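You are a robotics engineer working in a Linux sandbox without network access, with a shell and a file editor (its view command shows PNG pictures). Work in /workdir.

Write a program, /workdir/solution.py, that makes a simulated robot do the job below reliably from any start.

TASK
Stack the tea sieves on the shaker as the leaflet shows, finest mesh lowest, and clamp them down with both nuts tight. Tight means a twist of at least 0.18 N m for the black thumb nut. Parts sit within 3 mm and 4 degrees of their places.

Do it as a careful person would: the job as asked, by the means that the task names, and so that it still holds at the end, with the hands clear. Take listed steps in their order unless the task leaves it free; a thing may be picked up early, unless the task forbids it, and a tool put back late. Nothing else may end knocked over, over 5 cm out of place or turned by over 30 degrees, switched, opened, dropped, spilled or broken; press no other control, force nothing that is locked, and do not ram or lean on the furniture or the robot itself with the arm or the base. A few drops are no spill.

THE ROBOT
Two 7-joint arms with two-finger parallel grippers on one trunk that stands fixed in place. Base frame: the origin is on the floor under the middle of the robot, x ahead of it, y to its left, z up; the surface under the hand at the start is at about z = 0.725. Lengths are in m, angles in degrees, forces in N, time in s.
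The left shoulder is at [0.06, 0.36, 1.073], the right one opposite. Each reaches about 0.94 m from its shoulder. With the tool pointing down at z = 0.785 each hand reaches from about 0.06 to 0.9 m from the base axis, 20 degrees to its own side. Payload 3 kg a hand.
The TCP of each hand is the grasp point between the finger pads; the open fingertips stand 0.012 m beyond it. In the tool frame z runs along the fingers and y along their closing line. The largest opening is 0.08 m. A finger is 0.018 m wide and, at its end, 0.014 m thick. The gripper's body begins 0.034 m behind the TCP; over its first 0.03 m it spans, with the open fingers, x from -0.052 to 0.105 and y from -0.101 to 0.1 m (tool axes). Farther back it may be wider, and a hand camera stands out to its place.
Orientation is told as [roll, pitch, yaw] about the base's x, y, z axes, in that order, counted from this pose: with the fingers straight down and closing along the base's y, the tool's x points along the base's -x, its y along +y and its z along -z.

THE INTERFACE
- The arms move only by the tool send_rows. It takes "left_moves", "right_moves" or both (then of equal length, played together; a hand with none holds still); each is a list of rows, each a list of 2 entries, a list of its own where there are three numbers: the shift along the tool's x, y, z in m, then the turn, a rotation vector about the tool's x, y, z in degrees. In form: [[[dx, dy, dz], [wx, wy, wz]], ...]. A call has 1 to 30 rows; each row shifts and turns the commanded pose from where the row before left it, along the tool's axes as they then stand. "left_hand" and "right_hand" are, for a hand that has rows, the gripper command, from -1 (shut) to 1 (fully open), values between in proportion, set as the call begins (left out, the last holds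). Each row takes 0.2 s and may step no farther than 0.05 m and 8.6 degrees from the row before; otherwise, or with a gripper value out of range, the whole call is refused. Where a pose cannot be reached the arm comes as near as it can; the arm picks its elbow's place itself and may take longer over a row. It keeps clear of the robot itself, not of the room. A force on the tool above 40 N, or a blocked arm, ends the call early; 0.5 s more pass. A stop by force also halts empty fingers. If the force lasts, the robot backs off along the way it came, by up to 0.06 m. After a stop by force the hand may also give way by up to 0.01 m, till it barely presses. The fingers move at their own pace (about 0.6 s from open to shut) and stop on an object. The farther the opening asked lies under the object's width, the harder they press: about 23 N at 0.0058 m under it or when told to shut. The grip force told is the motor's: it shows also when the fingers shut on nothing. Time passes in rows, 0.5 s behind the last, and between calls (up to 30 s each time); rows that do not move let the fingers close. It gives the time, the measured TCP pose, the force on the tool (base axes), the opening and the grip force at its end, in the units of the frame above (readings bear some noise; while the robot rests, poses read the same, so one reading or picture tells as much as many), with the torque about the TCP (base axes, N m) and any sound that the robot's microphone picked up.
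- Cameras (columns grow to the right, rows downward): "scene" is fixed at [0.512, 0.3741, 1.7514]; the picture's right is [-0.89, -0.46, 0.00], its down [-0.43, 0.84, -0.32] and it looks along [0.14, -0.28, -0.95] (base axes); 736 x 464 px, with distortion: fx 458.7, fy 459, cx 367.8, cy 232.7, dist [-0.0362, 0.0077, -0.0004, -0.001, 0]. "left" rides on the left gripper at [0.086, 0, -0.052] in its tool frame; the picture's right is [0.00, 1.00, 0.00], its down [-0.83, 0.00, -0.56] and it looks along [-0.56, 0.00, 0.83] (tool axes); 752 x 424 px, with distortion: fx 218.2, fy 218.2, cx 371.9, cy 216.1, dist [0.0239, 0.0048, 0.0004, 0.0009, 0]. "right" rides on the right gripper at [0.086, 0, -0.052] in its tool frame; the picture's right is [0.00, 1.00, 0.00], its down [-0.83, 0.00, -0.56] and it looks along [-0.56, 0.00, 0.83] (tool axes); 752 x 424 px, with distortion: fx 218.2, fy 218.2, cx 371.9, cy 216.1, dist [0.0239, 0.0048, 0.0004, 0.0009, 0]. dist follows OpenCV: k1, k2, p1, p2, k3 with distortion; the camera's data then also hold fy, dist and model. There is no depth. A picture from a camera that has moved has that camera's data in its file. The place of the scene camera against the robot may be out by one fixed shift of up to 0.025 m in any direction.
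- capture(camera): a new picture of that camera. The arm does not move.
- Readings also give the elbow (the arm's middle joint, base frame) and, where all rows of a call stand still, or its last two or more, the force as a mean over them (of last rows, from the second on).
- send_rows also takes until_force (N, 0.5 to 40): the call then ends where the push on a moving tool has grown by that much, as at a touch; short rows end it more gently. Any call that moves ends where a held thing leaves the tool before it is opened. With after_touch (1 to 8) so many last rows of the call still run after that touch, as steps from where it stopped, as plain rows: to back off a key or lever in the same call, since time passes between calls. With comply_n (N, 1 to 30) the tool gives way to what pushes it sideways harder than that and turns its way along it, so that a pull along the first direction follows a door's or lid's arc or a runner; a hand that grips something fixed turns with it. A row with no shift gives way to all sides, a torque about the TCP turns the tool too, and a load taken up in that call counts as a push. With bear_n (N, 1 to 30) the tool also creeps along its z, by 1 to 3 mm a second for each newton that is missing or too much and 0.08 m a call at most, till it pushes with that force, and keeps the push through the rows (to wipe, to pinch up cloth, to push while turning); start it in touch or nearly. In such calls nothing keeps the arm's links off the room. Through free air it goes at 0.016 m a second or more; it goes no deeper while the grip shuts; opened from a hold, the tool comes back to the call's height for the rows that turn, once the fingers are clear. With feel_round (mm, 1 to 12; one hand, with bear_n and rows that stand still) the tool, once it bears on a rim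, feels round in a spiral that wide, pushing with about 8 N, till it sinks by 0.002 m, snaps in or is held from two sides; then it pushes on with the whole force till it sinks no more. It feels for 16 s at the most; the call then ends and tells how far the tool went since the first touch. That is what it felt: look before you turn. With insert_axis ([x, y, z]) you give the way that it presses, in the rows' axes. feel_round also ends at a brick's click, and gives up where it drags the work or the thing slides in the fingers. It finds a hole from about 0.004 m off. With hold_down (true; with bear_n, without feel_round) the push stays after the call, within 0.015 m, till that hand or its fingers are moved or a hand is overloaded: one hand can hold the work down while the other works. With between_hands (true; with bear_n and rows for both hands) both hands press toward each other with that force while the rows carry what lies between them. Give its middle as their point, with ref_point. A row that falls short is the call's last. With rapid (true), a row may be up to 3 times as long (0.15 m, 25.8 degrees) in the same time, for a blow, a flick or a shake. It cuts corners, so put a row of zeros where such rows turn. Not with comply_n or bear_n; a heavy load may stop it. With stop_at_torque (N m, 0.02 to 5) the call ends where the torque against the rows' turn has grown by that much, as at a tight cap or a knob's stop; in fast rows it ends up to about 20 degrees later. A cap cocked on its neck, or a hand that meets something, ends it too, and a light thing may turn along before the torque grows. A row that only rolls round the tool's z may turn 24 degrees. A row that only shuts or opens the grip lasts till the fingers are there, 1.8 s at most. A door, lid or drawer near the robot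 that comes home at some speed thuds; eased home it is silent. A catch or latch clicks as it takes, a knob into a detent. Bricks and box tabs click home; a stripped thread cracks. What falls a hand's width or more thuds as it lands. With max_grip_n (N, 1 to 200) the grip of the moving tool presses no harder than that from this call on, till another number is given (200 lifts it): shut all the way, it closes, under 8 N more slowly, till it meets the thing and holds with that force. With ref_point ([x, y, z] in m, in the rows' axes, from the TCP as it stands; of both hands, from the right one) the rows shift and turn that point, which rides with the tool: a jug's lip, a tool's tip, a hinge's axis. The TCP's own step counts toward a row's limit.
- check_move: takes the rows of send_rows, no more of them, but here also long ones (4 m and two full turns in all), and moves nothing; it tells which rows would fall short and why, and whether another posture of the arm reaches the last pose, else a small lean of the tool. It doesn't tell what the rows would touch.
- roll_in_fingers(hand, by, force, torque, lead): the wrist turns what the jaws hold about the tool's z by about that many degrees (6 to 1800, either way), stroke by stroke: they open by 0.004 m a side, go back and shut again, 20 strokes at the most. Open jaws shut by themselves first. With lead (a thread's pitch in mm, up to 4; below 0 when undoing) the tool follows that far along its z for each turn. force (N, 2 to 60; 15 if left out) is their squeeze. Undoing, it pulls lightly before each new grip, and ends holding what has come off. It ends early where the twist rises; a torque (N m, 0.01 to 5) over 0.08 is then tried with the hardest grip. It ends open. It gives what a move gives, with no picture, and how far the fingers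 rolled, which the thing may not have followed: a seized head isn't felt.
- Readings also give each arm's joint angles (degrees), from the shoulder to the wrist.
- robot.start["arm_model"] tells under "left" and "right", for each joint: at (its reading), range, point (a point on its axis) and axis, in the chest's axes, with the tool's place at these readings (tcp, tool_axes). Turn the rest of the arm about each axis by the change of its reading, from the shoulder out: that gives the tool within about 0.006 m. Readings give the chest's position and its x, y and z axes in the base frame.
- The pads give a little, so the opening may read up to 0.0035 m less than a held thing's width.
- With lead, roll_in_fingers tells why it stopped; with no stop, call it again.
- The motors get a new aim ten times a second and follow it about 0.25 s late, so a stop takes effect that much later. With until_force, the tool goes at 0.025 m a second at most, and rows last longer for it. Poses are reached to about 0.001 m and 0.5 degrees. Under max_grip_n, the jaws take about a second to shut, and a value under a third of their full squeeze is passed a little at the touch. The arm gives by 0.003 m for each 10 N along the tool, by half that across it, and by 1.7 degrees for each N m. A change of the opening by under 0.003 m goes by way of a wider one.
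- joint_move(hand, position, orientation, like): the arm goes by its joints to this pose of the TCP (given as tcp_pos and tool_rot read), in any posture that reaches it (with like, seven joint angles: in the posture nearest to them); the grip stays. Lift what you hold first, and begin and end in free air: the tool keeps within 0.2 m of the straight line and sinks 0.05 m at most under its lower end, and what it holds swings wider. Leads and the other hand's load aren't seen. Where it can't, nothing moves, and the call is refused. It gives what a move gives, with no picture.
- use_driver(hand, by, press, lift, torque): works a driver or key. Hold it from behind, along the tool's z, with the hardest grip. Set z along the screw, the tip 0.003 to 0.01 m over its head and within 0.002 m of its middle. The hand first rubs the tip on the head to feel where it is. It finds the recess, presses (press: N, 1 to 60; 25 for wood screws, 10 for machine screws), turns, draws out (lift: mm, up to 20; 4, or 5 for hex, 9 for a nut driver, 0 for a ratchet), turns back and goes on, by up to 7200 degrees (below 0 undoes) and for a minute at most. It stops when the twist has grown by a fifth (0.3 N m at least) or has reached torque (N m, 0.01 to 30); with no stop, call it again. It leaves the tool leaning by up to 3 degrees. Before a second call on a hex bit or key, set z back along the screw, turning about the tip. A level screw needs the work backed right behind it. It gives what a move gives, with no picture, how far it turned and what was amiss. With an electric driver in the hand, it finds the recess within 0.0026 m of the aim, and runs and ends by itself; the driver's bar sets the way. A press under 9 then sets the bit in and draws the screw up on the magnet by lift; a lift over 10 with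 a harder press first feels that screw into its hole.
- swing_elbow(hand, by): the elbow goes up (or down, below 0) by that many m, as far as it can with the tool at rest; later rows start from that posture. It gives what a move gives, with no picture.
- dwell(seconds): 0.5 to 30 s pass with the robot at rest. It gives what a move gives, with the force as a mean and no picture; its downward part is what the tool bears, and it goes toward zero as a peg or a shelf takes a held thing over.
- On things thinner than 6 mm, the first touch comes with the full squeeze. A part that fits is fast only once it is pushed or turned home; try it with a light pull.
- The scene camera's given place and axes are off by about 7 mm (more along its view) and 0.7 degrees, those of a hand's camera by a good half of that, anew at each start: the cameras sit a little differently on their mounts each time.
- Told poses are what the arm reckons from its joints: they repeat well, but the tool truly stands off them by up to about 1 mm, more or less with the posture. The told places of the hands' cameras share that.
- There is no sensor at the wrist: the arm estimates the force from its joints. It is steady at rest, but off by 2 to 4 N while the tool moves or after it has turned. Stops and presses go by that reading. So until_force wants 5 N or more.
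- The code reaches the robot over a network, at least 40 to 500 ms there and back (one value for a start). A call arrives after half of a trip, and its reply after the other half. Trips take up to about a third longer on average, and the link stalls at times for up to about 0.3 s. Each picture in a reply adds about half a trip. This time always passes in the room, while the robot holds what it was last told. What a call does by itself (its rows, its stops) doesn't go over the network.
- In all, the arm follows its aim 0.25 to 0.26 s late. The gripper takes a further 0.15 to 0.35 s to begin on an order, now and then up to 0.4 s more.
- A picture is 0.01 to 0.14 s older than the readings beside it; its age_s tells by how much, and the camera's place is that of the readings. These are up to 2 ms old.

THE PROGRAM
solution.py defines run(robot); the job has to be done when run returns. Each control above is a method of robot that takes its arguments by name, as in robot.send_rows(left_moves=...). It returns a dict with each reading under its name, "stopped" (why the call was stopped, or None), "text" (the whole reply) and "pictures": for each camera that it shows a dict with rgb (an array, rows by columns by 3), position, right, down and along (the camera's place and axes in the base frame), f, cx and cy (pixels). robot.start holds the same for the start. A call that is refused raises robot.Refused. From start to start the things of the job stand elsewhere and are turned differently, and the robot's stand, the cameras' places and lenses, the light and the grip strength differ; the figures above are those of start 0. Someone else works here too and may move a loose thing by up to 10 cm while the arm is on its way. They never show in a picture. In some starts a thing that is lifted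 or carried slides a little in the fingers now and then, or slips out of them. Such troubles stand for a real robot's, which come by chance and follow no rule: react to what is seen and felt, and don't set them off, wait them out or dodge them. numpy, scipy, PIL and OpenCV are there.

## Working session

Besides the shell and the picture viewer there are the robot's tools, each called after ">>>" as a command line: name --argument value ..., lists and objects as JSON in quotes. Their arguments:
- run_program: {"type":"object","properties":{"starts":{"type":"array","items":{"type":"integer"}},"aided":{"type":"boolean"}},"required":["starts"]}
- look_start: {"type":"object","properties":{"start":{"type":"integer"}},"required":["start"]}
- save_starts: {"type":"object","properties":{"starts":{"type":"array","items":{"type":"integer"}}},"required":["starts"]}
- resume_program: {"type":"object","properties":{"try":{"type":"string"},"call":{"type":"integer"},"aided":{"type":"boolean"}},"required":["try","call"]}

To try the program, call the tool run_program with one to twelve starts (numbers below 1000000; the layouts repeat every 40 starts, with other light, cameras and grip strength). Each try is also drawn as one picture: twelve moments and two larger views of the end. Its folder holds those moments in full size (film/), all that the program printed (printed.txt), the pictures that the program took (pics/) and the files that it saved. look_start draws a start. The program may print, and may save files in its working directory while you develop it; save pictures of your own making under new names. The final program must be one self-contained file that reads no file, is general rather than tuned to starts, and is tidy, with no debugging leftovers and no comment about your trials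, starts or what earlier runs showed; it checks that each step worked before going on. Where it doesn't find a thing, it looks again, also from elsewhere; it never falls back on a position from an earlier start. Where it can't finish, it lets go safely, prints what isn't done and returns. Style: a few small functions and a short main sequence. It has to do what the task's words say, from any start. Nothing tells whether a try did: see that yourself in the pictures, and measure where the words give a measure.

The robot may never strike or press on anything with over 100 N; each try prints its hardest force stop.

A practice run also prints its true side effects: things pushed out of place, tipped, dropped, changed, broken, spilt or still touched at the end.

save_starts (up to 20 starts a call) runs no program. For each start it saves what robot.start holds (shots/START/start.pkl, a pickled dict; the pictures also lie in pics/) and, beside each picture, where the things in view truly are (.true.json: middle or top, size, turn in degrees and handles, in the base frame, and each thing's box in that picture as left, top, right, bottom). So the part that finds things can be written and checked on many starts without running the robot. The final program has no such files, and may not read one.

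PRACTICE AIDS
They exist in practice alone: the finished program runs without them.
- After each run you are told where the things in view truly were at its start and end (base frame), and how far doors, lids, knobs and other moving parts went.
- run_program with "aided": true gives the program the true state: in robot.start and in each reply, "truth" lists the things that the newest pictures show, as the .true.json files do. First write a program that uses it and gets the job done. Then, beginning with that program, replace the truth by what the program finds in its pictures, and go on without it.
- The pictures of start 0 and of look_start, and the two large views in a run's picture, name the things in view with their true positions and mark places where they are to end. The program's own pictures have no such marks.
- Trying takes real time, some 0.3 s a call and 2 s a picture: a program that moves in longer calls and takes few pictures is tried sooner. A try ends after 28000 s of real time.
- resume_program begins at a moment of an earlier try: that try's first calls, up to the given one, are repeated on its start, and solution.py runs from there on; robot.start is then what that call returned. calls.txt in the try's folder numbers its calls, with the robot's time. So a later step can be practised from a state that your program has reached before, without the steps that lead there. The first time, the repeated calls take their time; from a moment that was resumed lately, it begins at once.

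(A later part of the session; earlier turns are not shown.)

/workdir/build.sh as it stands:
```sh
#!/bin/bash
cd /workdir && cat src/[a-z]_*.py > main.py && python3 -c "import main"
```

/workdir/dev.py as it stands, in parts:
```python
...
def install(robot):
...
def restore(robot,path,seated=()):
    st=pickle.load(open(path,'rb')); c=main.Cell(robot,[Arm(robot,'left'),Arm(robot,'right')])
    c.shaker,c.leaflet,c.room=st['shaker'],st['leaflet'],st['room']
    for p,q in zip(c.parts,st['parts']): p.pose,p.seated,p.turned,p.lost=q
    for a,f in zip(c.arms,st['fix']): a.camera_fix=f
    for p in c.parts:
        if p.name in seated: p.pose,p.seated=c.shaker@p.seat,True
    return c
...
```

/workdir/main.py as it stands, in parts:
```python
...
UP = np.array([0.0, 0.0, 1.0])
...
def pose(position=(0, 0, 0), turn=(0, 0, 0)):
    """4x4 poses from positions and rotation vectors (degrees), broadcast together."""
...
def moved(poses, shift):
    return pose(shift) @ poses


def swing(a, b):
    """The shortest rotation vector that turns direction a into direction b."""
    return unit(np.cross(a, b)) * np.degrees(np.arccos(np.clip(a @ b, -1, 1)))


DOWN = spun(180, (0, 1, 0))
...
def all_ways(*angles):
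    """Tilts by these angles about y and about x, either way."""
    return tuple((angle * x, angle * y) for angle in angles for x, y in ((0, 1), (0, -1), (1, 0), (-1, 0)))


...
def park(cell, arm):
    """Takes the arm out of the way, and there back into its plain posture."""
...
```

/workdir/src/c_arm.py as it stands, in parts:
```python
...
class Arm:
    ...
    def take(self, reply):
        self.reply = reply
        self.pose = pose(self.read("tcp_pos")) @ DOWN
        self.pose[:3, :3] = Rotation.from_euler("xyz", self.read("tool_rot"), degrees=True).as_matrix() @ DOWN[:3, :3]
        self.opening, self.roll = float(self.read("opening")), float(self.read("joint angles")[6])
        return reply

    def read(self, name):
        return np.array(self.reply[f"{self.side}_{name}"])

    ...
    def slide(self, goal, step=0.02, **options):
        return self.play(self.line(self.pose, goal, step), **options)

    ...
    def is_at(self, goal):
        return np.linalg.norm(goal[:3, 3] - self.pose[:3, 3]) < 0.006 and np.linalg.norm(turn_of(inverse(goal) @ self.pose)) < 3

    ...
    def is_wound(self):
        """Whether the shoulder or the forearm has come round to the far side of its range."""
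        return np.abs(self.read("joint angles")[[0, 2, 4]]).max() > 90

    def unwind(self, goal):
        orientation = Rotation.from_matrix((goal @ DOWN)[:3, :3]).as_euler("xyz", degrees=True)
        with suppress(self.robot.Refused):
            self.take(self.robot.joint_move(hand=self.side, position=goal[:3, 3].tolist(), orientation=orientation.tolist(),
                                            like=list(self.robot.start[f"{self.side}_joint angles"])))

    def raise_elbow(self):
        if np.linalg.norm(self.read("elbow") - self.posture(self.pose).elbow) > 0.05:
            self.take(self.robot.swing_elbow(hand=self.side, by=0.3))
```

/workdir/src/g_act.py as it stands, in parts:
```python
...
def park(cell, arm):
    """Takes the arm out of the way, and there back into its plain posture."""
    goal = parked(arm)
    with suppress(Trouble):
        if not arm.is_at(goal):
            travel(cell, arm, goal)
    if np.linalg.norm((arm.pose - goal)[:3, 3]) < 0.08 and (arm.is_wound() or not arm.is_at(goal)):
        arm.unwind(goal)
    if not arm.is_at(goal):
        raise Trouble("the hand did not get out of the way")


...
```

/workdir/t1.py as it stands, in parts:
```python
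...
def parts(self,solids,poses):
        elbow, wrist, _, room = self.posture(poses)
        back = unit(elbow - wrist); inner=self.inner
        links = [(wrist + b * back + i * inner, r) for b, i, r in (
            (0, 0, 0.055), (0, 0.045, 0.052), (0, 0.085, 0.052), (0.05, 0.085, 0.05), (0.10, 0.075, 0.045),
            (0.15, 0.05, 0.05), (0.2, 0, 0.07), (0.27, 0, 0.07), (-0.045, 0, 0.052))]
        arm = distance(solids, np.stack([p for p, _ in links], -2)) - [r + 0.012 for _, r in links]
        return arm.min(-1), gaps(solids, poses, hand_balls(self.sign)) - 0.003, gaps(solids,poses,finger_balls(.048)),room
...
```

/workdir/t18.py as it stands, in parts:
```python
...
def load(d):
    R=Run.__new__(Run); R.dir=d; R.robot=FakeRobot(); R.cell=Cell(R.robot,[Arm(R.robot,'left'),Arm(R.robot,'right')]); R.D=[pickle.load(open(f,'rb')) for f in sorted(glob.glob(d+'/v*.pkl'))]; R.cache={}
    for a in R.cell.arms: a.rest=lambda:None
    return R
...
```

```bash
cd /workdir; grep -v "elbow" runs/039_start171/log.txt | sed 's/ cpu.*//' | cut -c1-230
```

```text
[0 t0 r0] == seat right nut
[2 t1197 r3]   TXT right hand out of reach, approached as far as the arm can: row 1 (row 1: joint 3, 6, 7 at its end (1 is at the shoulder); short by 0.018 m and 0.0 degrees)
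[3 t1198 r5]   TXT right hand out of reach, approached as far as the arm can: row 1 (row 1: joint 3, 6, 7 at its end (1 is at the shoulder); short by 0.017 m and 0.0 degrees)
[5 t1200 r7]   TXT right hand out of reach, approached as far as the arm can: row 1 (row 1: joint 3, 6 at its end (1 is at the shoulder); short by 0.005 m and 4.0 degrees)
[6 t1201 r9]   TXT right hand out of reach, approached as far as the arm can: row 1 (row 1: joint 3, 6 at its end (1 is at the shoulder); short by 0.006 m and 4.0 degrees)
[7 t1202 r10]   TXT right hand out of reach, approached as far as the arm can: row 1 (row 1: joint 3, 6 at its end (1 is at the shoulder); short by 0.017 m and 2.0 degrees)
[7 t1202 r10] !! the hand did not get there | right off [ 209.5  305.8 -213. ] rot [ 12.1 -25.3  22.9] F [ 0.8  0.7 -0.7] op 0.0433 room 0.175 None [-146.2  -13.2  161.3  110.7 -154.   -32.9  109.1]
[7 t1202 r10] !! the hand did not get out of the way | right off [ 209.5  305.8 -213. ] rot [ 12.1 -25.3  22.9] F [ 0.8  0.7 -0.7] op 0.0433 room 0.175 None [-146.2  -13.2  161.3  110.7 -154.   -32.9  109.1]
[9 t1205 r13]   TXT right hand out of reach, approached as far as the arm can: row 1 (row 1: joint 3, 6 at its end (1 is at the shoulder); short by 0.019 m and 0.0 degrees)
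[10 t1206 r14]   TXT right hand out of reach, approached as far as the arm can: row 1 (row 1: joint 3, 6 at its end (1 is at the shoulder); short by 0.018 m and 0.0 degrees)
[12 t1208 r16]   TXT right hand out of reach, approached as far as the arm can: row 1 (row 1: joint 3, 6 at its end (1 is at the shoulder); short by 0.008 m and 6.0 degrees)
[13 t1209 r18]   TXT right hand out of reach, approached as far as the arm can: row 1 (row 1: joint 3, 6 at its end (1 is at the shoulder); short by 0.006 m and 4.0 degrees)
[14 t1210 r19]   TXT right hand out of reach, approached as far as the arm can: row 1 (row 1: joint 3, 6 at its end (1 is at the shoulder); short by 0.017 m and 2.0 degrees)
[14 t1210 r19] !! the hand did not get there | right off [ 207.9  302.  -205.3] rot [ 10.6 -26.7  28.2] F [-0.2  0.   1. ] op 0.0433 room 0.175 None [-145.7  -11.9  160.8  111.2 -155.3  -32.7  104.6]
[14 t1210 r19] !! the hand did not get out of the way | right off [ 207.9  302.  -205.3] rot [ 10.6 -26.7  28.2] F [-0.2  0.   1. ] op 0.0433 room 0.175 None [-145.7  -11.9  160.8  111.2 -155.3  -32.7  104.6]
[16 t1212 r22]   TXT right hand out of reach, approached as far as the arm can: row 1 (row 1: joint 3, 6 at its end (1 is at the shoulder); short by 0.019 m and 0.0 degrees)
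[17 t1214 r23]   TXT right hand out of reach, approached as far as the arm can: row 1 (row 1: joint 3, 6 at its end (1 is at the shoulder); short by 0.018 m and 0.0 degrees)
[19 t1216 r25]   TXT right hand out of reach, approached as far as the arm can: row 1 (row 1: joint 3, 6 at its end (1 is at the shoulder); short by 0.008 m and 6.0 degrees)
[20 t1217 r27]   TXT right hand out of reach, approached as far as the arm can: row 1 (row 1: joint 3, 6 at its end (1 is at the shoulder); short by 0.006 m and 4.0 degrees)
[21 t1218 r28]   TXT right hand out of reach, approached as far as the arm can: row 1 (row 1: joint 3, 6 at its end (1 is at the shoulder); short by 0.018 m and 2.0 degrees)
[21 t1218 r28] !! the hand did not get there | right off [ 207.6  297.7 -198.9] rot [  8.9 -27.9  33.3] F [ 0.2 -0.2  0.4] op 0.0433 room 0.175 None [-145.1  -10.8  160.3  111.6 -156.7  -32.6  100.5]
[21 t1218 r28] !! the hand did not get out of the way | right off [ 207.6  297.7 -198.9] rot [  8.9 -27.9  33.3] F [ 0.2 -0.2  0.4] op 0.0433 room 0.175 None [-145.1  -10.8  160.3  111.6 -156.7  -32.6  100.5]
[23 t1220 r30]   TXT right hand out of reach, approached as far as the arm can: row 1 (row 1: joint 3, 6 at its end (1 is at the shoulder); short by 0.019 m and 0.0 degrees)
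[24 t1221 r31]   TXT right hand out of reach, approached as far as the arm can: row 1 (row 1: joint 3, 6 at its end (1 is at the shoulder); short by 0.018 m and 0.0 degrees)
[26 t1224 r34]   TXT right hand out of reach, approached as far as the arm can: row 1 (row 1: joint 3, 6 at its end (1 is at the shoulder); short by 0.008 m and 6.0 degrees)
[27 t1225 r35]   TXT right hand out of reach, approached as far as the arm can: row 1 (row 1: joint 3, 6 at its end (1 is at the shoulder); short by 0.007 m and 5.0 degrees)
[28 t1226 r37]   TXT right hand out of reach, approached as far as the arm can: row 1 (row 1: joint 3, 6 at its end (1 is at the shoulder); short by 0.018 m and 2.0 degrees)
[28 t1226 r37] !! the hand did not get there | right off [ 205.3  294.3 -192. ] rot [  7.7 -28.5  37.5] F [-0.2  0.6  1.2] op 0.0433 room 0.175 None [-144.8   -9.8  159.9  111.7 -157.6  -33.1   96.7]
[28 t1226 r37] !! the hand did not get out of the way | right off [ 205.3  294.3 -192. ] rot [  7.7 -28.5  37.5] F [-0.2  0.6  1.2] op 0.0433 room 0.175 None [-144.8   -9.8  159.9  111.7 -157.6  -33.1   96.7]
[30 t1228 r39]   TXT right hand out of reach, approached as far as the arm can: row 1 (row 1: joint 3, 6 at its end (1 is at the shoulder); short by 0.019 m and 0.0 degrees)
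[31 t1229 r40]   TXT right hand out of reach, approached as far as the arm can: row 1 (row 1: joint 3, 6 at its end (1 is at the shoulder); short by 0.012 m and 0.0 degrees)
[33 t1232 r43]   TXT right hand out of reach, approached as far as the arm can: row 1 (row 1: joint 3, 6 at its end (1 is at the shoulder); short by 0.008 m and 6.0 degrees)
[34 t1233 r45]   TXT right hand out of reach, approached as far as the arm can: row 1 (row 1: joint 3, 6 at its end (1 is at the shoulder); short by 0.007 m and 5.0 degrees)
[35 t1234 r46]   TXT right hand out of reach, approached as far as the arm can: row 1 (row 1: joint 3, 6 at its end (1 is at the shoulder); short by 0.018 m and 2.0 degrees)
[35 t1234 r46] !! the hand did not get there | right off [ 204.5  291.3 -186.5] rot [  6.4 -29.6  41.7] F [-0.6 -0.2  1.2] op 0.0433 room 0.175 None [-144.5   -8.8  159.5  112.3 -158.3  -32.8   92.7]
[35 t1234 r46] !! the hand did not get out of the way | right off [ 204.5  291.3 -186.5] rot [  6.4 -29.6  41.7] F [-0.6 -0.2  1.2] op 0.0433 room 0.175 None [-144.5   -8.8  159.5  112.3 -158.3  -32.8   92.7]
[37 t1236 r49]   TXT right hand out of reach, approached as far as the arm can: row 1 (row 1: joint 3, 6 at its end (1 is at the shoulder); short by 0.019 m and 0.0 degrees)
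[38 t1237 r50]   TXT right hand out of reach, approached as far as the arm can: row 1 (row 1: joint 3, 6 at its end (1 is at the shoulder); short by 0.019 m and 0.0 degrees)
[40 t1239 r53]   TXT right hand out of reach, approached as far as the arm can: row 1 (row 1: joint 3, 6 at its end (1 is at the shoulder); short by 0.008 m and 6.0 degrees)
[41 t1240 r54]   TXT right hand out of reach, approached as far as the arm can: row 1 (row 1: joint 3, 5, 6 at its end (1 is at the shoulder); short by 0.007 m and 5.0 degrees)
[42 t1242 r56]   TXT right hand out of reach, approached as far as the arm can: row 1 (row 1: joint 3, 5, 6 at its end (1 is at the shoulder); short by 0.019 m and 3.0 degrees)
[42 t1242 r56] !! the hand did not get there | right off [ 204.5  288.6 -180.5] rot [  4.8 -30.2  45.5] F [-0.2 -1.9  0.9] op 0.0433 room 0.175 None [-143.7   -8.   158.9  112.3 -159.8  -33.    90.2]
[42 t1242 r56] !! the hand did not get out of the way | right off [ 204.5  288.6 -180.5] rot [  4.8 -30.2  45.5] F [-0.2 -1.9  0.9] op 0.0433 room 0.175 None [-143.7   -8.   158.9  112.3 -159.8  -33.    90.2]
[44 t1244 r58]   TXT right hand out of reach, approached as far as the arm can: row 1 (row 1: joint 3, 5, 6 at its end (1 is at the shoulder); short by 0.019 m and 0.0 degrees)
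[45 t1245 r59]   TXT right hand out of reach, approached as far as the arm can: row 1 (row 1: joint 3, 5, 6 at its end (1 is at the shoulder); short by 0.019 m and 0.0 degrees)
[47 t1247 r61]   TXT right hand out of reach, approached as far as the arm can: row 1 (row 1: joint 3, 5, 6 at its end (1 is at the shoulder); short by 0.008 m and 6.0 degrees)
[48 t1248 r63]   TXT right hand out of reach, approached as far as the arm can: row 1 (row 1: joint 3, 5, 6 at its end (1 is at the shoulder); short by 0.007 m and 5.0 degrees)
[49 t1249 r64]   TXT right hand out of reach, approached as far as the arm can: row 1 (row 1: joint 3, 5, 6 at its end (1 is at the shoulder); short by 0.018 m and 3.0 degrees)
[49 t1249 r64] !! the hand did not get there | right off [ 204.3  285.6 -175.5] rot [  3.  -31.   49.5] F [0.7 0.4 1.7] op 0.0433 room 0.175 None [-142.8   -7.2  158.4  112.3 -161.6  -32.9   87.7]
[49 t1249 r64] !! the hand did not get out of the way | right off [ 204.3  285.6 -175.5] rot [  3.  -31.   49.5] F [0.7 0.4 1.7] op 0.0433 room 0.175 None [-142.8   -7.2  158.4  112.3 -161.6  -32.9   87.7]
[51 t1252 r67]   TXT right hand out of reach, approached as far as the arm can: row 1 (row 1: joint 3, 5, 6 at its end (1 is at the shoulder); short by 0.012 m and 1.0 degrees)
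[52 t1253 r69]   TXT right hand out of reach, approached as far as the arm can: row 1 (row 1: joint 3, 5, 6 at its end (1 is at the shoulder); short by 0.01 m and 1.0 degrees)
[54 t1255 r72]   TXT right hand out of reach, approached as far as the arm can: row 2 (row 2: joint 5, 6 at its end (1 is at the shoulder); short by 0.011 m and 8.0 degrees)
[55 t1257 r74]   TXT right hand out of reach, approached as far as the arm can: row 2 (row 2: joint 3, 5, 6 at its end (1 is at the shoulder); short by 0.007 m and 4.0 degrees)
[56 t1258 r75]   TXT right hand out of reach, approached as far as the arm can: row 1 (row 1: joint 3, 5, 6 at its end (1 is at the shoulder); short by 0.011 m and 2.0 degrees)
[56 t1258 r75] !! the hand did not get there | right off [ 199.4  268.4 -148.8] rot [ -2.7 -34.5  66.2] F [-0.3 -0.8  0.9] op 0.0433 room 0.175 None [-141.2   -2.5  155.5  114.2 -163.1  -32.8   69.7]
[56 t1258 r75] !! the hand did not get out of the way | right off [ 199.4  268.4 -148.8] rot [ -2.7 -34.5  66.2] F [-0.3 -0.8  0.9] op 0.0433 room 0.175 None [-141.2   -2.5  155.5  114.2 -163.1  -32.8   69.7]
[58 t1260 r78]   TXT right hand out of reach, approached as far as the arm can: row 1 (row 1: joint 5, 6 at its end (1 is at the shoulder); short by 0.017 m and 0.0 degrees)
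[59 t1261 r79]   TXT right hand out of reach, approached as far as the arm can: row 1 (row 1: joint 5, 6 at its end (1 is at the shoulder); short by 0.011 m and 1.0 degrees)
[61 t1263 r82]   TXT right hand out of reach, approached as far as the arm can: row 1 (row 1: joint 5, 6 at its end (1 is at the shoulder); short by 0.005 m and 4.0 degrees)
[62 t1265 r84]   TXT right hand out of reach, approached as far as the arm can: row 2 (row 2: joint 3, 5, 6 at its end (1 is at the shoulder); short by 0.007 m and 4.0 degrees)
[63 t1266 r85]   TXT right hand out of reach, approached as far as the arm can: row 1 (row 1: joint 3, 5, 6 at its end (1 is at the shoulder); short by 0.015 m and 4.0 degrees)
[63 t1266 r85] !! the hand did not get there | right off [ 200.6  258.4 -128.7] rot [ -8.5 -37.2  80.7] F [ 0.8 -0.4  1.6] op 0.0433 room 0.175 None [-139.4    0.2  152.8  114.5 -163.8  -32.8   53.9]
[63 t1266 r85] !! the hand did not get out of the way | right off [ 200.6  258.4 -128.7] rot [ -8.5 -37.2  80.7] F [ 0.8 -0.4  1.6] op 0.0433 room 0.175 None [-139.4    0.2  152.8  114.5 -163.8  -32.8   53.9]
[65 t1268 r88]   TXT right hand out of reach, approached as far as the arm can: row 1 (row 1: joint 3, 5, 6 at its end (1 is at the shoulder); short by 0.018 m and 0.0 degrees)
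[66 t1270 r89]   TXT right hand out of reach, approached as far as the arm can: row 1 (row 1: joint 5, 6 at its end (1 is at the shoulder); short by 0.019 m and 0.0 degrees)
[68 t1272 r93]   TXT right hand out of reach, approached as far as the arm can: row 1 (row 1: joint 3, 5, 6 at its end (1 is at the shoulder); short by 0.006 m and 4.0 degrees)
[69 t1274 r94]   TXT right hand out of reach, approached as far as the arm can: row 3 (row 3: joint 3, 5, 6 at its end (1 is at the shoulder); short by 0.011 m and 8.0 degrees)
[70 t1275 r96]   TXT right hand out of reach, approached as far as the arm can: row 1 (row 1: joint 3, 5, 6 at its end (1 is at the shoulder); short by 0.016 m and 5.0 degrees)
[70 t1275 r96] !! the hand did not get there | right off [ 206.9  246.9 -110.7] rot [-16.8 -38.7  97.8] F [-0.7 -1.4  1.5] op 0.0433 room 0.175 None [-138.5    1.9  151.   113.9 -164.8  -32.7   35.1]
[70 t1275 r96] !! the hand did not get out of the way | right off [ 206.9  246.9 -110.7] rot [-16.8 -38.7  97.8] F [-0.7 -1.4  1.5] op 0.0433 room 0.175 None [-138.5    1.9  151.   113.9 -164.8  -32.7   35.1]
[72 t1277 r98]   TXT right hand out of reach, approached as far as the arm can: row 1 (row 1: joint 3, 5, 6 at its end (1 is at the shoulder); short by 0.018 m and 0.0 degrees)
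[73 t1278 r99]   TXT right hand out of reach, approached as far as the arm can: row 1 (row 1: joint 5, 6 at its end (1 is at the shoulder); short by 0.019 m and 0.0 degrees)
[75 t1280 r103]   TXT right hand out of reach, approached as far as the arm can: row 1 (row 1: joint 3, 5, 6 at its end (1 is at the shoulder); short by 0.009 m and 7.0 degrees)
[76 t1282 r104]   TXT right hand out of reach, approached as far as the arm can: row 3 (row 3: joint 3, 5, 6 at its end (1 is at the shoulder); short by 0.006 m and 4.0 degrees)
[77 t1283 r106]   TXT right hand out of reach, approached as far as the arm can: row 1 (row 1: joint 3, 5, 6 at its end (1 is at the shoulder); short by 0.016 m and 6.0 degrees)
[77 t1283 r106] !! the hand did not get there | right off [219.8 235.3 -90.4] rot [-27.  -39.  114.1] F [-0.1  0.5  2.4] op 0.0433 room 0.175 None [-142.9    2.5  153.8  112.  -164.7  -32.6   15.7]
[77 t1283 r106] !! the hand did not get out of the way | right off [219.8 235.3 -90.4] rot [-27.  -39.  114.1] F [-0.1  0.5  2.4] op 0.0433 room 0.175 None [-142.9    2.5  153.8  112.  -164.7  -32.6   15.7]
[79 t1285 r109]   TXT right hand out of reach, approached as far as the arm can: row 1 (row 1: joint 3, 5, 6 at its end (1 is at the shoulder); short by 0.012 m and 7.0 degrees)
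[80 t1286 r110]   TXT right hand out of reach, approached as far as the arm can: row 1 (row 1: joint 3, 5, 6 at its end (1 is at the shoulder); short by 0.012 m and 7.0 degrees)
[82 t1289 r112]   TXT right hand out of reach, approached as far as the arm can: row 1 (row 1: joint 5, 6 at its end (1 is at the shoulder); short by 0.006 m and 4.0 degrees)
[84 t1291 r115]   TXT right hand out of reach, approached as far as the arm can: row 1 (row 1: joint 3, 5, 6 at its end (1 is at the shoulder); short by 0.016 m and 7.0 degrees)
[84 t1291 r115] !! the hand did not get there | right off [220. 232. -82.] rot [-32.2 -38.6 122.6] F [0.2 0.2 0.9] op 0.0433 room 0.175 None [-146.9    3.5  157.5  112.  -164.8  -32.4    6. ]
< truncated 52 characters >ay | right off [220. 232. -82.] rot [-32.2 -38.6 122.6] F [0.2 0.2 0.9] op 0.0433 room 0.175 None [-146.9    3.5  157.5  112.  -164.8  -32.4    6. ]
[86 t1293 r117]   TXT right hand out of reach, approached as far as the arm can: row 1 (row 1: joint 3, 5, 6 at its end (1 is at the shoulder); short by 0.012 m and 7.0 degrees)
[87 t1294 r118]   TXT right hand out of reach, approached as far as the arm can: row 1 (row 1: joint 3, 5, 6 at its end (1 is at the shoulder); short by 0.011 m and 7.0 degrees)
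[89 t1297 r122]   TXT right hand out of reach, approached as far as the arm can: row 1 (row 1: joint 3, 5, 6 at its end (1 is at the shoulder); short by 0.006 m and 4.0 degrees)
[90 t1298 r123]   TXT right hand out of reach, approached as far as the arm can: row 1 (row 1: joint 3, 5, 6 at its end (1 is at the shoulder); short by 0.015 m and 6.0 degrees)
[90 t1298 r123] !! the hand did not get there | right off [213.6 228.7 -84.1] rot [-31.7 -38.4 122.3] F [ 1.1 -1.2  2.6] op 0.0433 room 0.175 None [-150.1    4.4  160.5  113.4 -164.7  -32.4    6.1]
[90 t1298 r123] !! the hand did not get out of the way | right off [213.6 228.7 -84.1] rot [-31.7 -38.4 122.3] F [ 1.1 -1.2  2.6] op 0.0433 room 0.175 None [-150.1    4.4  160.5  113.4 -164.7  -32.4    6.1]
[92 t1300 r126]   TXT right hand out of reach, approached as far as the arm can: row 1 (row 1: joint 3, 5, 6 at its end (1 is at the shoulder); short by 0.012 m and 7.0 degrees)
[93 t1301 r127]   TXT right hand out of reach, approached as far as the arm can: row 1 (row 1: joint 3, 5, 6 at its end (1 is at the shoulder); short by 0.012 m and 7.0 degrees)
[95 t1304 r130]   TXT right hand out of reach, approached as far as the arm can: row 1 (row 1: joint 3, 5, 6 at its end (1 is at the shoulder); short by 0.006 m and 4.0 degrees)
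[96 t1304 r131]   TXT right hand out of reach, approached as far as the arm can: row 1 (row 1: joint 3, 5, 6 at its end (1 is at the shoulder); short by 0.015 m and 6.0 degrees)
[96 t1304 r131] !! the hand did not get there | right off [207.1 227.1 -85.2] rot [-31.3 -38.4 122.4] F [ 0.7 -1.4  1.9] op 0.0433 room 0.175 None [-152.4    5.3  162.6  114.7 -164.4  -32.4    5.8]
[96 t1304 r131] !! the hand did not get out of the way | right off [207.1 227.1 -85.2] rot [-31.3 -38.4 122.4] F [ 0.7 -1.4  1.9] op 0.0433 room 0.175 None [-152.4    5.3  162.6  114.7 -164.4  -32.4    5.8]
[98 t1307 r134]   TXT right hand out of reach, approached as far as the arm can: row 1 (row 1: joint 3, 5, 6 at its end (1 is at the shoulder); short by 0.012 m and 7.0 degrees)
[99 t1308 r135]   TXT right hand out of reach, approached as far as the arm can: row 1 (row 1: joint 3, 5, 6 at its end (1 is at the shoulder); short by 0.012 m and 7.0 degrees)
[101 t1310 r138]   TXT right hand out of reach, approached as far as the arm can: row 1 (row 1: joint 3, 5, 6 at its end (1 is at the shoulder); short by 0.006 m and 4.0 degrees)
[102 t1311 r139]   TXT right hand out of reach, approached as far as the arm can: row 1 (row 1: joint 3, 5, 6 at its end (1 is at the shoulder); short by 0.015 m and 7.0 degrees)
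[102 t1311 r139] !! the hand did not get there | right off [200.5 225.1 -86.5] rot [-30.6 -38.4 122.1] F [-0.4 -1.6  1.8] op 0.0433 room 0.175 None [-151.8    6.4  162.   115.9 -164.7  -32.4    6.2]
[102 t1311 r139] !! the hand did not get out of the way | right off [200.5 225.1 -86.5] rot [-30.6 -38.4 122.1] F [-0.4 -1.6  1.8] op 0.0433 room 0.175 None [-151.8    6.4  162.   115.9 -164.7  -32.4    6.2]
[104 t1314 r142]   TXT right hand out of reach, approached as far as the arm can: row 1 (row 1: joint 3, 5, 6 at its end (1 is at the shoulder); short by 0.012 m and 7.0 degrees)
[105 t1315 r143]   TXT right hand out of reach, approached as far as the arm can: row 1 (row 1: joint 3, 5, 6 at its end (1 is at the shoulder); short by 0.012 m and 6.0 degrees)
[107 t1317 r147]   TXT right hand out of reach, approached as far as the arm can: row 1 (row 1: joint 3, 5, 6 at its end (1 is at the shoulder); short by 0.006 m and 4.0 degrees)
[108 t1318 r148]   TXT right hand out of reach, approached as far as the arm can: row 1 (row 1: joint 3, 5, 6 at its end (1 is at the shoulder); short by 0.015 m and 7.0 degrees)
[108 t1318 r148] !! the hand did not get there | right off [194.9 222.8 -87.8] rot [-30.2 -38.4 121.9] F [1.  0.1 2.4] op 0.0433 room 0.175 None [-151.2    7.3  161.3  117.  -164.7  -32.5    6.3]
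[108 t1318 r148] !! the hand did not get out of the way | right off [194.9 222.8 -87.8] rot [-30.2 -38.4 121.9] F [1.  0.1 2.4] op 0.0433 room 0.175 None [-151.2    7.3  161.3  117.  -164.7  -32.5    6.3]
[110 t1320 r150]   TXT right hand out of reach, approached as far as the arm can: row 1 (row 1: joint 3, 5, 6 at its end (1 is at the shoulder); short by 0.012 m and 7.0 degrees)
[111 t1321 r151]   TXT right hand out of reach, approached as far as the arm can: row 1 (row 1: joint 3, 5, 6 at its end (1 is at the shoulder); short by 0.012 m and 6.0 degrees)
[113 t1324 r153]   TXT right hand out of reach, approached as far as the arm can: row 1 (row 1: joint 3, 5, 6 at its end (1 is at the shoulder); short by 0.006 m and 4.0 degrees)
[114 t1325 r154]   TXT right hand out of reach, approached as far as the arm can: row 1 (row 1: joint 3, 5, 6 at its end (1 is at the shoulder); short by 0.015 m and 7.0 degrees)
[114 t1325 r154] !! the hand did not get there | right off [189.2 220.6 -89.5] rot [-29.4 -38.5 121.8] F [ 0.  -0.6  1.6] op 0.0433 room 0.175 None [-152.6    8.   162.2  118.1 -163.9  -32.7    5.4]
[114 t1325 r154] !! the hand did not get out of the way | right off [189.2 220.6 -89.5] rot [-29.4 -38.5 121.8] F [ 0.  -0.6  1.6] op 0.0433 room 0.175 None [-152.6    8.   162.2  118.1 -163.9  -32.7    5.4]
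[116 t1327 r156]   TXT right hand out of reach, approached as far as the arm can: row 1 (row 1: joint 3, 5, 6 at its end (1 is at the shoulder); short by 0.012 m and 7.0 degrees)
[117 t1328 r158]   TXT right hand out of reach, approached as far as the arm can: row 1 (row 1: joint 3, 5, 6 at its end (1 is at the shoulder); short by 0.012 m and 6.0 degrees)
[119 t1330 r160]   TXT right hand out of reach, approached as far as the arm can: row 1 (row 1: joint 3, 5, 6 at its end (1 is at the shoulder); short by 0.006 m and 4.0 degrees)
[120 t1332 r162]   TXT right hand out of reach, approached as far as the arm can: row 1 (row 1: joint 3, 5, 6 at its end (1 is at the shoulder); short by 0.015 m and 7.0 degrees)
[120 t1332 r162] !! the hand did not get there | right off [184.4 218.8 -90.3] rot [-29.  -38.5 121.8] F [ 0.6 -0.9  2.8] op 0.0433 room 0.175 None [-152.6    8.7  162.1  119.  -163.9  -32.8    5.2]
[120 t1332 r162] !! the hand did not get out of the way | right off [184.4 218.8 -90.3] rot [-29.  -38.5 121.8] F [ 0.6 -0.9  2.8] op 0.0433 room 0.175 None [-152.6    8.7  162.1  119.  -163.9  -32.8    5.2]
[122 t1334 r164]   TXT right hand out of reach, approached as far as the arm can: row 1 (row 1: joint 3, 5, 6 at its end (1 is at the shoulder); short by 0.012 m and 7.0 degrees)
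[123 t1335 r165]   TXT right hand out of reach, approached as far as the arm can: row 1 (row 1: joint 3, 5, 6 at its end (1 is at the shoulder); short by 0.012 m and 6.0 degrees)
[125 t1337 r167]   TXT right hand out of reach, approached as far as the arm can: row 1 (row 1: joint 3, 5, 6 at its end (1 is at the shoulder); short by 0.006 m and 4.0 degrees)
[126 t1338 r167]   TXT right hand out of reach, approached as far as the arm can: row 1 (row 1: joint 3, 5, 6 at its end (1 is at the shoulder); short by 0.015 m and 7.0 degrees)
[126 t1338 r167] !! the hand did not get there | right off [179.  217.4 -92.5] rot [-28.8 -38.5 121.4] F [-0.3  0.1  1. ] op 0.0433 room 0.175 None [-152.1    9.7  161.8  120.2 -164.5  -32.4    6.2]
[126 t1338 r167] !! the hand did not get out of the way | right off [179.  217.4 -92.5] rot [-28.8 -38.5 121.4] F [-0.3  0.1  1. ] op 0.0433 room 0.175 None [-152.1    9.7  161.8  120.2 -164.5  -32.4    6.2]
[128 t1341 r169]   TXT right hand out of reach, approached as far as the arm can: row 1 (row 1: joint 3, 5, 6 at its end (1 is at the shoulder); short by 0.012 m and 6.0 degrees)
[129 t1342 r170]   TXT right hand out of reach, approached as far as the arm can: row 1 (row 1: joint 3, 5, 6 at its end (1 is at the shoulder); short by 0.012 m and 6.0 degrees)
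[131 t1344 r173]   TXT right hand out of reach, approached as far as the arm can: row 1 (row 1: joint 3, 5, 6 at its end (1 is at the shoulder); short by 0.006 m and 4.0 degrees)
[132 t1345 r173]   TXT right hand out of reach, approached as far as the arm can: row 1 (row 1: joint 3, 5, 6 at its end (1 is at the shoulder); short by 0.015 m and 7.0 degrees)
[132 t1345 r173] !! the hand did not get there | right off [175.1 215.9 -93.1] rot [-28.2 -38.3 121.4] F [-0.3 -1.7  2. ] op 0.0433 room 0.175 None [-152.7   10.1  162.1  120.8 -164.2  -32.8    5.8]
[132 t1345 r173] !! the hand did not get out of the way | right off [175.1 215.9 -93.1] rot [-28.2 -38.3 121.4] F [-0.3 -1.7  2. ] op 0.0433 room 0.175 None [-152.7   10.1  162.1  120.8 -164.2  -32.8    5.8]
[134 t1347 r175]   TXT right hand out of reach, approached as far as the arm can: row 1 (row 1: joint 3, 5, 6 at its end (1 is at the shoulder); short by 0.012 m and 6.0 degrees)
[135 t1348 r176]   TXT right hand out of reach, approached as far as the arm can: row 1 (row 1: joint 3, 5, 6 at its end (1 is at the shoulder); short by 0.012 m and 6.0 degrees)
[137 t1351 r178]   TXT right hand out of reach, approached as far as the arm can: row 1 (row 1: joint 3, 5, 6 at its end (1 is at the shoulder); short by 0.006 m and 4.0 degrees)
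[138 t1352 r179]   TXT right hand out of reach, approached as far as the arm can: row 1 (row 1: joint 3, 5, 6 at its end (1 is at the shoulder); short by 0.015 m and 7.0 degrees)
[138 t1352 r179] !! the hand did not get there | right off [170.6 214.2 -94.3] rot [-28.1 -38.5 121.3] F [-0.2 -0.4  2.5] op 0.0433 room 0.175 None [-153.3   10.8  162.5  121.7 -163.9  -32.6    5.5]
[138 t1352 r179] !! the hand did not get out of the way | right off [170.6 214.2 -94.3] rot [-28.1 -38.5 121.3] F [-0.2 -0.4  2.5] op 0.0433 room 0.175 None [-153.3   10.8  162.5  121.7 -163.9  -32.6    5.5]
[140 t1354 r181]   TXT right hand out of reach, approached as far as the arm can: row 1 (row 1: joint 3, 5, 6 at its end (1 is at the shoulder); short by 0.012 m and 6.0 degrees)
[141 t1355 r183]   TXT right hand out of reach, approached as far as the arm can: row 1 (row 1: joint 3, 5, 6 at its end (1 is at the shoulder); short by 0.012 m and 6.0 degrees)
[143 t1357 r185]   TXT right hand out of reach, approached as far as the arm can: row 1 (row 1: joint 3, 5, 6 at its end (1 is at the shoulder); short by 0.006 m and 4.0 degrees)
[144 t1358 r186]   TXT right hand out of reach, approached as far as the arm can: row 1 (row 1: joint 3, 5, 6 at its end (1 is at the shoulder); short by 0.014 m and 7.0 degrees)
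[144 t1358 r186] !! the hand did not get there | right off [166.6 213.  -95.3] rot [-27.6 -38.5 121. ] F [0.  0.2 1.2] op 0.0433 room 0.175 None [-152.9   11.5  162.1  122.5 -164.4  -32.6    6.3]
[144 t1358 r186] !! the hand did not get out of the way | right off [166.6 213.  -95.3] rot [-27.6 -38.5 121. ] F [0.  0.2 1.2] op 0.0433 room 0.175 None [-152.9   11.5  162.1  122.5 -164.4  -32.6    6.3]
[146 t1361 r188]   TXT right hand out of reach, approached as far as the arm can: row 1 (row 1: joint 3, 5, 6 at its end (1 is at the shoulder); short by 0.013 m and 6.0 degrees)
[147 t1362 r189]   TXT right hand out of reach, approached as far as the arm can: row 1 (row 1: joint 3, 5, 6 at its end (1 is at the shoulder); short by 0.012 m and 6.0 degrees)
[149 t1364 r191]   TXT right hand out of reach, approached as far as the arm can: row 1 (row 1: joint 3, 5, 6 at its end (1 is at the shoulder); short by 0.006 m and 4.0 degrees)
[150 t1365 r192]   TXT right hand out of reach, approached as far as the arm can: row 1 (row 1: joint 3, 5, 6 at its end (1 is at the shoulder); short by 0.014 m and 6.0 degrees)
[150 t1365 r192] !! the hand did not get there | right off [162.4 211.8 -96.9] rot [-27.  -38.3 120.9] F [0.7 0.6 2.4] op 0.0433 room 0.175 None [-152.8   12.   162.   123.1 -164.4  -32.9    6.3]
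[150 t1365 r192] !! the hand did not get out of the way | right off [162.4 211.8 -96.9] rot [-27.  -38.3 120.9] F [0.7 0.6 2.4] op 0.0433 room 0.175 None [-152.8   12.   162.   123.1 -164.4  -32.9    6.3]
[152 t1368 r194]   TXT right hand out of reach, approached as far as the arm can: row 1 (row 1: joint 3, 5, 6 at its end (1 is at the shoulder); short by 0.013 m and 6.0 degrees)
[153 t1369 r195]   TXT right hand out of reach, approached as far as the arm can: row 1 (row 1: joint 3, 5, 6 at its end (1 is at the shoulder); short by 0.013 m and 6.0 degrees)
[155 t1371 r197]   TXT right hand out of reach, approached as far as the arm can: row 1 (row 1: joint 3, 5, 6 at its end (1 is at the shoulder); short by 0.006 m and 4.0 degrees)
[156 t1372 r198]   TXT right hand out of reach, approached as far as the arm can: row 1 (row 1: joint 3, 5, 6 at its end (1 is at the shoulder); short by 0.014 m and 6.0 degrees)
[156 t1372 r198] !! the hand did not get there | right off [159.7 210.4 -98.3] rot [-27.2 -38.2 120.6] F [ 1.  -0.7  2.9] op 0.0433 room 0.175 None [-153.8   12.5  162.9  124.  -164.5  -32.5    6.7]
[156 t1372 r198] !! the hand did not get out of the way | right off [159.7 210.4 -98.3] rot [-27.2 -38.2 120.6] F [ 1.  -0.7  2.9] op 0.0433 room 0.175 None [-153.8   12.5  162.9  124.  -164.5  -32.5    6.7]
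[156 t1372 r198] !! the right nut is not in sight | right off [159.7 210.4 -98.3] rot [-27.2 -38.2 120.6] F [ 1.  -0.7  2.9] op 0.0433 room 0.175 None [-153.8   12.5  162.9  124.  -164.5  -32.5    6.7]
[158 t1374 r200]   TXT right hand out of reach, approached as far as the arm can: row 1 (row 1: joint 3, 5, 6 at its end (1 is at the shoulder); short by 0.013 m and 6.0 degrees)
[159 t1376 r201]   TXT right hand out of reach, approached as far as the arm can: row 1 (row 1: joint 3, 5, 6 at its end (1 is at the shoulder); short by 0.013 m and 6.0 degrees)
[161 t1378 r203]   TXT right hand out of reach, approached as far as the arm can: row 1 (row 1: joint 3, 5, 6 at its end (1 is at the shoulder); short by 0.006 m and 4.0 degrees)
[162 t1379 r204]   TXT right hand out of reach, approached as far as the arm can: row 1 (row 1: joint 3, 5, 6 at its end (1 is at the shoulder); short by 0.014 m and 6.0 degrees)
[162 t1379 r204] !! the hand did not get there | right off [ 156.4  209.  -100. ] rot [-26.5 -38.2 120.6] F [ 0.4 -0.4  2.6] op 0.0433 room 0.175 None [-153.2   12.8  162.1  124.4 -164.6  -32.8    6.6]
[162 t1379 r204] !! the hand did not get out of the way | right off [ 156.4  209.  -100. ] rot [-26.5 -38.2 120.6] F [ 0.4 -0.4  2.6] op 0.0433 room 0.175 None [-153.2   12.8  162.1  124.4 -164.6  -32.8    6.6]
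```

```bash
cd /workdir; python3 - <<'EOF'
def sub(f,a,b):
    s=open(f).read(); assert s.count(a)==1,(f,a,s.count(a)); open(f,'w').write(s.replace(a,b))
sub('src/c_arm.py','''    def unwind(self, goal):
        orientation = Rotation.from_matrix((goal @ DOWN)[:3, :3]).as_euler("xyz", degrees=True)
        with suppress(self.robot.Refused):
            self.take(self.robot.joint_move(hand=self.side, position=goal[:3, 3].tolist(), orientation=orientation.tolist(),
                                            like=list(self.robot.start[f"{self.side}_joint angles"])))
''','''    def unwind(self, goal):
        """Goes straight up into free air, and from there by the joints to the goal, in a posture like that of the start."""
        for _ in range(12):
            if self.pose[2, 3] > 1.13:
                turn = Rotation.from_matrix((goal @ DOWN)[:3, :3]).as_euler("xyz", degrees=True)
                with suppress(self.robot.Refused):
                    self.take(self.robot.joint_move(hand=self.side, position=goal[:3, 3].tolist(), orientation=turn.tolist(),
                                                    like=list(self.robot.start[f"{self.side}_joint angles"])))
                return
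            self.slide(moved(self.pose, 0.05 * UP), until_force=15)
''')
sub('src/g_act.py','''    if np.linalg.norm((arm.pose - goal)[:3, 3]) < 0.08 and (arm.is_wound() or not arm.is_at(goal)):
''','''    if arm.is_wound() or not arm.is_at(goal):
''')
EOF
./build.sh; cat > lg.sh <<'EOF'
#!/bin/bash
# lg.sh run [width] [max lines]
grep -v "elbow\|TXT" /workdir/runs/$1/log.txt | sed 's/ cpu.*//' | cut -c1-${2:-170} | head -${3:-40}
EOF
chmod +x lg.sh
```

```text
(no output)
```

>>> resume_program --try "038_start171" --call 669 --aided true

```text
start 171: the program ran to its end; ended at 1359 s after 121 calls; force stops 0; side effects: none; picture: runs/040_start171/film.png
truly, at the start (base frame, m): sieve pan middle [0.59, -0.319, 0.752], turned -7.0 degrees; blue sieve middle [0.72, -0.32, 0.752], turned -90.0 degrees; green sieve middle [0.808, 0.329, 0.749], turned 51.0 degrees; yellow sieve middle [0.541, 0.306, 0.752], turned -171.0 degrees; red sieve middle [0.72, -0.19, 0.752], turned -90.0 degrees; sieve lid middle [0.532, -0.177, 0.747], turned -179.0 degrees; clamp bar middle [0.519, -0.004, 0.738], turned -102.0 degrees; black thumb nut middle [0.49, 0.14, 0.734], turned -95.0 degrees; black thumb nut middle [0.611, 0.14, 0.741], turned 141.0 degrees; folded teal t-shirt middle [0.674, -0.569, 0.754], turned -89.0 degrees; shaker base middle [0.7, -0.01, 0.854], turned -90.0 degrees; sieve set board middle [0.65, -0.01, 0.729], turned -90.0 degrees; folded teal t-shirt middle [0.691, -0.564, 0.734], turned -91.0 degrees
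truly, at the end (base frame, m): sieve pan middle [0.7, -0.01, 0.788], turned 49.0 degrees; blue sieve middle [0.7, -0.01, 0.818], turned -2.0 degrees; green sieve middle [0.701, -0.01, 0.848], turned 29.0 degrees; yellow sieve middle [0.701, -0.01, 0.878], turned 122.0 degrees; red sieve middle [0.701, -0.01, 0.908], turned -44.0 degrees; sieve lid middle [0.701, -0.011, 0.933], turned -169.0 degrees; clamp bar middle [0.701, -0.01, 0.953], turned -90.0 degrees; black thumb nut middle [0.7, -0.086, 0.973], turned 142.0 degrees; black thumb nut middle [0.7, 0.066, 0.973], turned 143.0 degrees
```

```bash
cd /workdir; ./lg.sh 040_start171 200 25
```

```text
[0 t0 r0] == seat right nut
[7 t1202 r7] !! the hand did not get there | right off [ 209.3  305.8 -213.1] rot [ 12.2 -25.4  22.7] F [ 0.6  0.7 -0.4] op 0.0433 room 0.175 None [-146.3  -13.1  161.3  110.9 -153.8  -32.7  109.1]
[19 t1215 r17]   UNWIND right [-146.3  -13.1  161.3  110.9 -153.8  -32.7  109.1] -> [-143.5  -10.4  159.1  111.5 -155.9  -33.3  111.2] False
[19 t1215 r17] !! the hand did not get out of the way | right off [ -1.2   0.1 -48.7] rot [0. 0. 0.] F [-0.3 -0.2 -0.4] op 0.0433 room 0.101 None [-143.5  -10.4  159.1  111.5 -155.9  -33.3  111.2]
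[26 t1223 r24] !! the hand did not get there | right off [ 201.9  301.  -187.9] rot [ 10.7 -28.   26.6] F [-0.4  1.5 -0.9] op 0.0433 room 0.175 None [-142.6   -9.   158.4  112.3 -157.4  -32.7  108.4]
[38 t1236 r36]   UNWIND right [-142.6   -9.   158.4  112.3 -157.4  -32.7  108.4] -> [-140.8   -7.5  157.1  112.5 -159.4  -33.2  110.3] False
[38 t1236 r36] !! the hand did not get out of the way | right off [  0.1   0.  -48.9] rot [-0. -0. -0.] F [-0.1  0.1 -1. ] op 0.0433 room 0.104 None [-140.8   -7.5  157.1  112.5 -159.4  -33.2  110.3]
[45 t1244 r44] !! the hand did not get there | right off [ 195.5  293.3 -170.6] rot [  8.8 -29.9  31.2] F [ 0.7 -0.6 -1.7] op 0.0433 room 0.175 None [-139.8   -5.7  156.3  113.6 -161.2  -32.6  106.9]
[57 t1258 r56]   UNWIND right [-139.8   -5.7  156.3  113.6 -161.2  -32.6  106.9] -> [-136.4   -1.8  154.2  113.3 -164.8  -32.9  110.4] False
[57 t1258 r56] !! the hand did not get out of the way | right off [  0.   0. -50.] rot [ 0. -0. -0.] F [-0.1 -0.1 -0.1] op 0.0433 room 0.107 None [-136.4   -1.8  154.2  113.3 -164.8  -32.9  110.4]
[64 t1266 r63] !! the hand did not get there | right off [ 197.5  288.5 -124.2] rot [  4.6 -36.2  46.1] F [-0.5 -2.1  0.5] op 0.0433 room 0.175 None [-134.8   -0.5  151.9  113.  -164.8  -32.8   94.2]
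[76 t1279 r75]   UNWIND right [-134.8   -0.5  151.9  113.  -164.8  -32.8   94.2] -> [-134.8   -0.5  151.9  113.  -164.8  -32.8   94.2] False
[76 t1279 r75] !! the hand did not get out of the way | right off [  0.   0. -50.] rot [-0. -0. -0.] F [0. 0. 0.] op 0.0433 room 0.106 None [-134.8   -0.5  151.9  113.  -164.8  -32.8   94.2]
[83 t1289 r83] !! the hand did not get there | right off [ 210.   281.5 -104.3] rot [ -5.6 -40.5  71.8] F [-0.1  1.8  0. ] op 0.0433 room 0.175 None [-137.3    0.1  153.3  111.2 -164.7  -32.6   66.1]
[87 t1299 r92]   UNWIND right [-137.3    0.1  153.3  111.2 -164.7  -32.6   66.1] -> [ 12.2 -51.4 -18.6 137.4 -14.3  92.6 -45.4] True
[94 t1311 r110] sightings right nut v0 [([-0.13, -0.12, -0.04], 'black')]
[100 t1325 r126] fallen_fit right nut [2, 3] 0.65 [-0.122 -0.123 -0.035] err [-0.4  0.2  0.8] tilt 3.2/0
[104 t1331 r131] spot right nut v4 ['pick'] 0.65 err [-0.1  0.3  0.2] tilt 2.1/0 moved [ 0.2 -0.6 -0.6]
[110 t1339 r141] spot right nut v5 ['pick', 'check_load'] 0.62 err [ 0.2  1.5 -0.2] tilt 1.6/0 moved [-0.7  1.   0. ]
[110 t1339 r141] pick right nut r c0.0 t3/0 goal [ 0.7   -0.087  0.964] opening 0.0301
[114 t1345 r155] spot right nut v6 ['put', 'check_load'] 0.62 err [-0.4  2.1  0.1] tilt 0.2/1 moved [-0.3  0.3 -0.3]
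[114 t1345 r155] track_shaker 0.67 [ 0.6994 -0.0084] -0.09
[116 t1349 r163] lower True off [-0.1323  0.3999  0.3857] F [0.6 1.7 0.6]
[120 t1354 r171] spot right nut v7 ['put'] 0.67 err [-0.9  1.5  0.3] tilt 1.7/0 moved [-0.1 -0.6 -0. ]
[120 t1354 r171] track_shaker 0.70 [ 0.6993 -0.0085] -0.02
```

```bash
cd /workdir; python3 - <<'EOF'
s=open('src/c_arm.py').read(); i=s.index('    def unwind('); j=s.index('    def raise_elbow(')
s=s[:i]+'''    def unwind(self, goal):
        """Goes up into free air, fingers down, and from there by the joints to the goal, in a posture like that of the start."""
        for _ in range(3):
            if self.pose[2, 3] < 1.13:
                high = pose(turn=swing(self.pose[:3, 2], -UP)) @ self.pose
                high[:3, 3] = (*self.pose[:2, 3], 1.16)
                self.slide(high, until_force=15)
        turn = Rotation.from_matrix((goal @ DOWN)[:3, :3]).as_euler("xyz", degrees=True)
        with suppress(self.robot.Refused):
            if self.pose[2, 3] > 1.08:
                self.take(self.robot.joint_move(hand=self.side, position=goal[:3, 3].tolist(), orientation=turn.tolist(),
                                                like=list(self.robot.start[f"{self.side}_joint angles"])))

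'''+s[j:]
open('src/c_arm.py','w').write(s)
EOF
./build.sh
cat > solution.py <<'EOF'
import sys,glob; sys.path.insert(0,'/workdir')
import main, dev, pickle
from main import *
def run(robot):
    r=dev.install(robot); st=pickle.load(open('/workdir/shots/0/start.pkl','rb'))
    c=dev.restore(r,'/workdir/runs/035_start171/state_595.pkl'); p=c.parts[8]; p.lost=True
    r.start=st
    for a in c.arms*2:
        with suppress(Trouble): main.park(c,a)
EOF
```

```text
(no output)
```

>>> resume_program --try "038_start171" --call 669

```text
start 171: the program ran to its end; ended at 1217 s after 20 calls; force stops 0; side effects: none; picture: runs/041_start171/film.png
truly, at the start (base frame, m): sieve pan middle [0.59, -0.319, 0.752], turned -7.0 degrees; blue sieve middle [0.72, -0.32, 0.752], turned -90.0 degrees; green sieve middle [0.808, 0.329, 0.749], turned 51.0 degrees; yellow sieve middle [0.541, 0.306, 0.752], turned -171.0 degrees; red sieve middle [0.72, -0.19, 0.752], turned -90.0 degrees; sieve lid middle [0.532, -0.177, 0.747], turned -179.0 degrees; clamp bar middle [0.519, -0.004, 0.738], turned -102.0 degrees; black thumb nut middle [0.49, 0.14, 0.734], turned -95.0 degrees; black thumb nut middle [0.611, 0.14, 0.741], turned 141.0 degrees; folded teal t-shirt middle [0.674, -0.569, 0.754], turned -89.0 degrees; shaker base middle [0.7, -0.01, 0.854], turned -90.0 degrees; sieve set board middle [0.65, -0.01, 0.729], turned -90.0 degrees; folded teal t-shirt middle [0.691, -0.564, 0.734], turned -91.0 degrees
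truly, at the end (base frame, m): sieve pan middle [0.7, -0.01, 0.788], turned 49.0 degrees; blue sieve middle [0.7, -0.01, 0.818], turned -2.0 degrees; green sieve middle [0.701, -0.01, 0.848], turned 29.0 degrees; yellow sieve middle [0.701, -0.01, 0.878], turned 122.0 degrees; red sieve middle [0.701, -0.01, 0.908], turned -44.0 degrees; sieve lid middle [0.701, -0.011, 0.933], turned -169.0 degrees; clamp bar middle [0.701, -0.01, 0.953], turned -90.0 degrees; black thumb nut middle [0.578, -0.135, 0.741], turned 142.0 degrees; black thumb nut middle [0.7, 0.066, 0.973], turned 143.0 degrees; shaker base middle [0.7, -0.01, 0.854], turned -90.0 degrees; sieve set board middle [0.65, -0.01, 0.729], turned -90.0 degrees
```

```bash
cd /workdir; ./lg.sh 041_start171 200 12; grep TXT runs/041_start171/log.txt | tail -4 | cut -c1-220
```

```text
[7 t1202 r6] !! the hand did not get there | right off [ 209.5  306.1 -213.1] rot [ 12.2 -25.4  22.7] F [ 0.4  0.7 -0.7] op 0.0433 room 0.175 None [-146.3  -13.2  161.4  110.8 -153.9  -32.7  109.2]
[10 t1206 r9]   UNWIND right [-146.3  -13.2  161.4  110.8 -153.9  -32.7  109.2] -> [-146.3  -13.2  161.4  110.8 -153.9  -32.7  109.3] False
[10 t1206 r9] !! the hand did not get out of the way | right off [  -0.1    0.  -153.2] rot [ 17.  -22.3  -0. ] F [ 0.1 -0.1 -0.2] op 0.0433 room 0.173 None [-146.3  -13.2  161.4  110.8 -153.9  -32.7 
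[17 t1213 r15] !! the hand did not get there | right off [ 207.   301.  -205.1] rot [ 10.5 -26.6  28.4] F [-1.1  0.2  0.7] op 0.0433 room 0.175 None [-145.7  -11.8  160.8  111.3 -155.4  -32.9  104.5]
[20 t1217 r18]   UNWIND right [-145.7  -11.8  160.8  111.3 -155.4  -32.9  104.5] -> [-145.7  -11.8  160.8  111.3 -155.4  -32.9  104.5] False
[20 t1217 r18] !! the hand did not get out of the way | right off [   0.     0.  -145.2] rot [ 16.6 -22.8   0. ] F [0. 0. 0.] op 0.0433 room 0.177 None [-145.7  -11.8  160.8  111.3 -155.4  -32.9  104.
[17 t1213 r15]   TXT right hand out of reach, approached as far as the arm can: row 1 (row 1: joint 3, 6 at its end (1 is at the shoulder); short by 0.016 m and 2.0 degrees)
[18 t1214 r16]   TXT right hand out of reach, approached as far as the arm can: row 1 (row 1: joint 3, 6 at its end (1 is at the shoulder); short by 0.018 m and 4.0 degrees)
[19 t1216 r17]   TXT right hand out of reach, approached as far as the arm can: row 1 (row 1: joint 3, 6 at its end (1 is at the shoulder); short by 0.018 m and 4.0 degrees)
[20 t1217 r18]   TXT right hand out of reach, approached as far as the arm can: row 1 (row 1: joint 3, 6 at its end (1 is at the shoulder); short by 0.018 m and 4.0 degrees)
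```

```bash
cd /workdir; python3 - <<'EOF'
s=open('src/c_arm.py').read(); i=s.index('    def unwind('); j=s.index('        turn = Rotation.from_matrix((goal')
s=s[:i]+'''    def unwind(self, goal):
        """Rises into free air, leaning whichever way lets it, and goes on by the joints to the goal, in a posture like the first."""
        for tilt in ((0, 0), *all_ways(40)) * 2:
            if self.pose[2, 3] < 1.13:
                self.slide(moved(self.pose @ pose(turn=(*tilt, 0)), UP * (1.16 - self.pose[2, 3])), until_force=15)
'''+s[j:]
open('src/c_arm.py','w').write(s)
EOF
./build.sh
```

```text
(no output)
```

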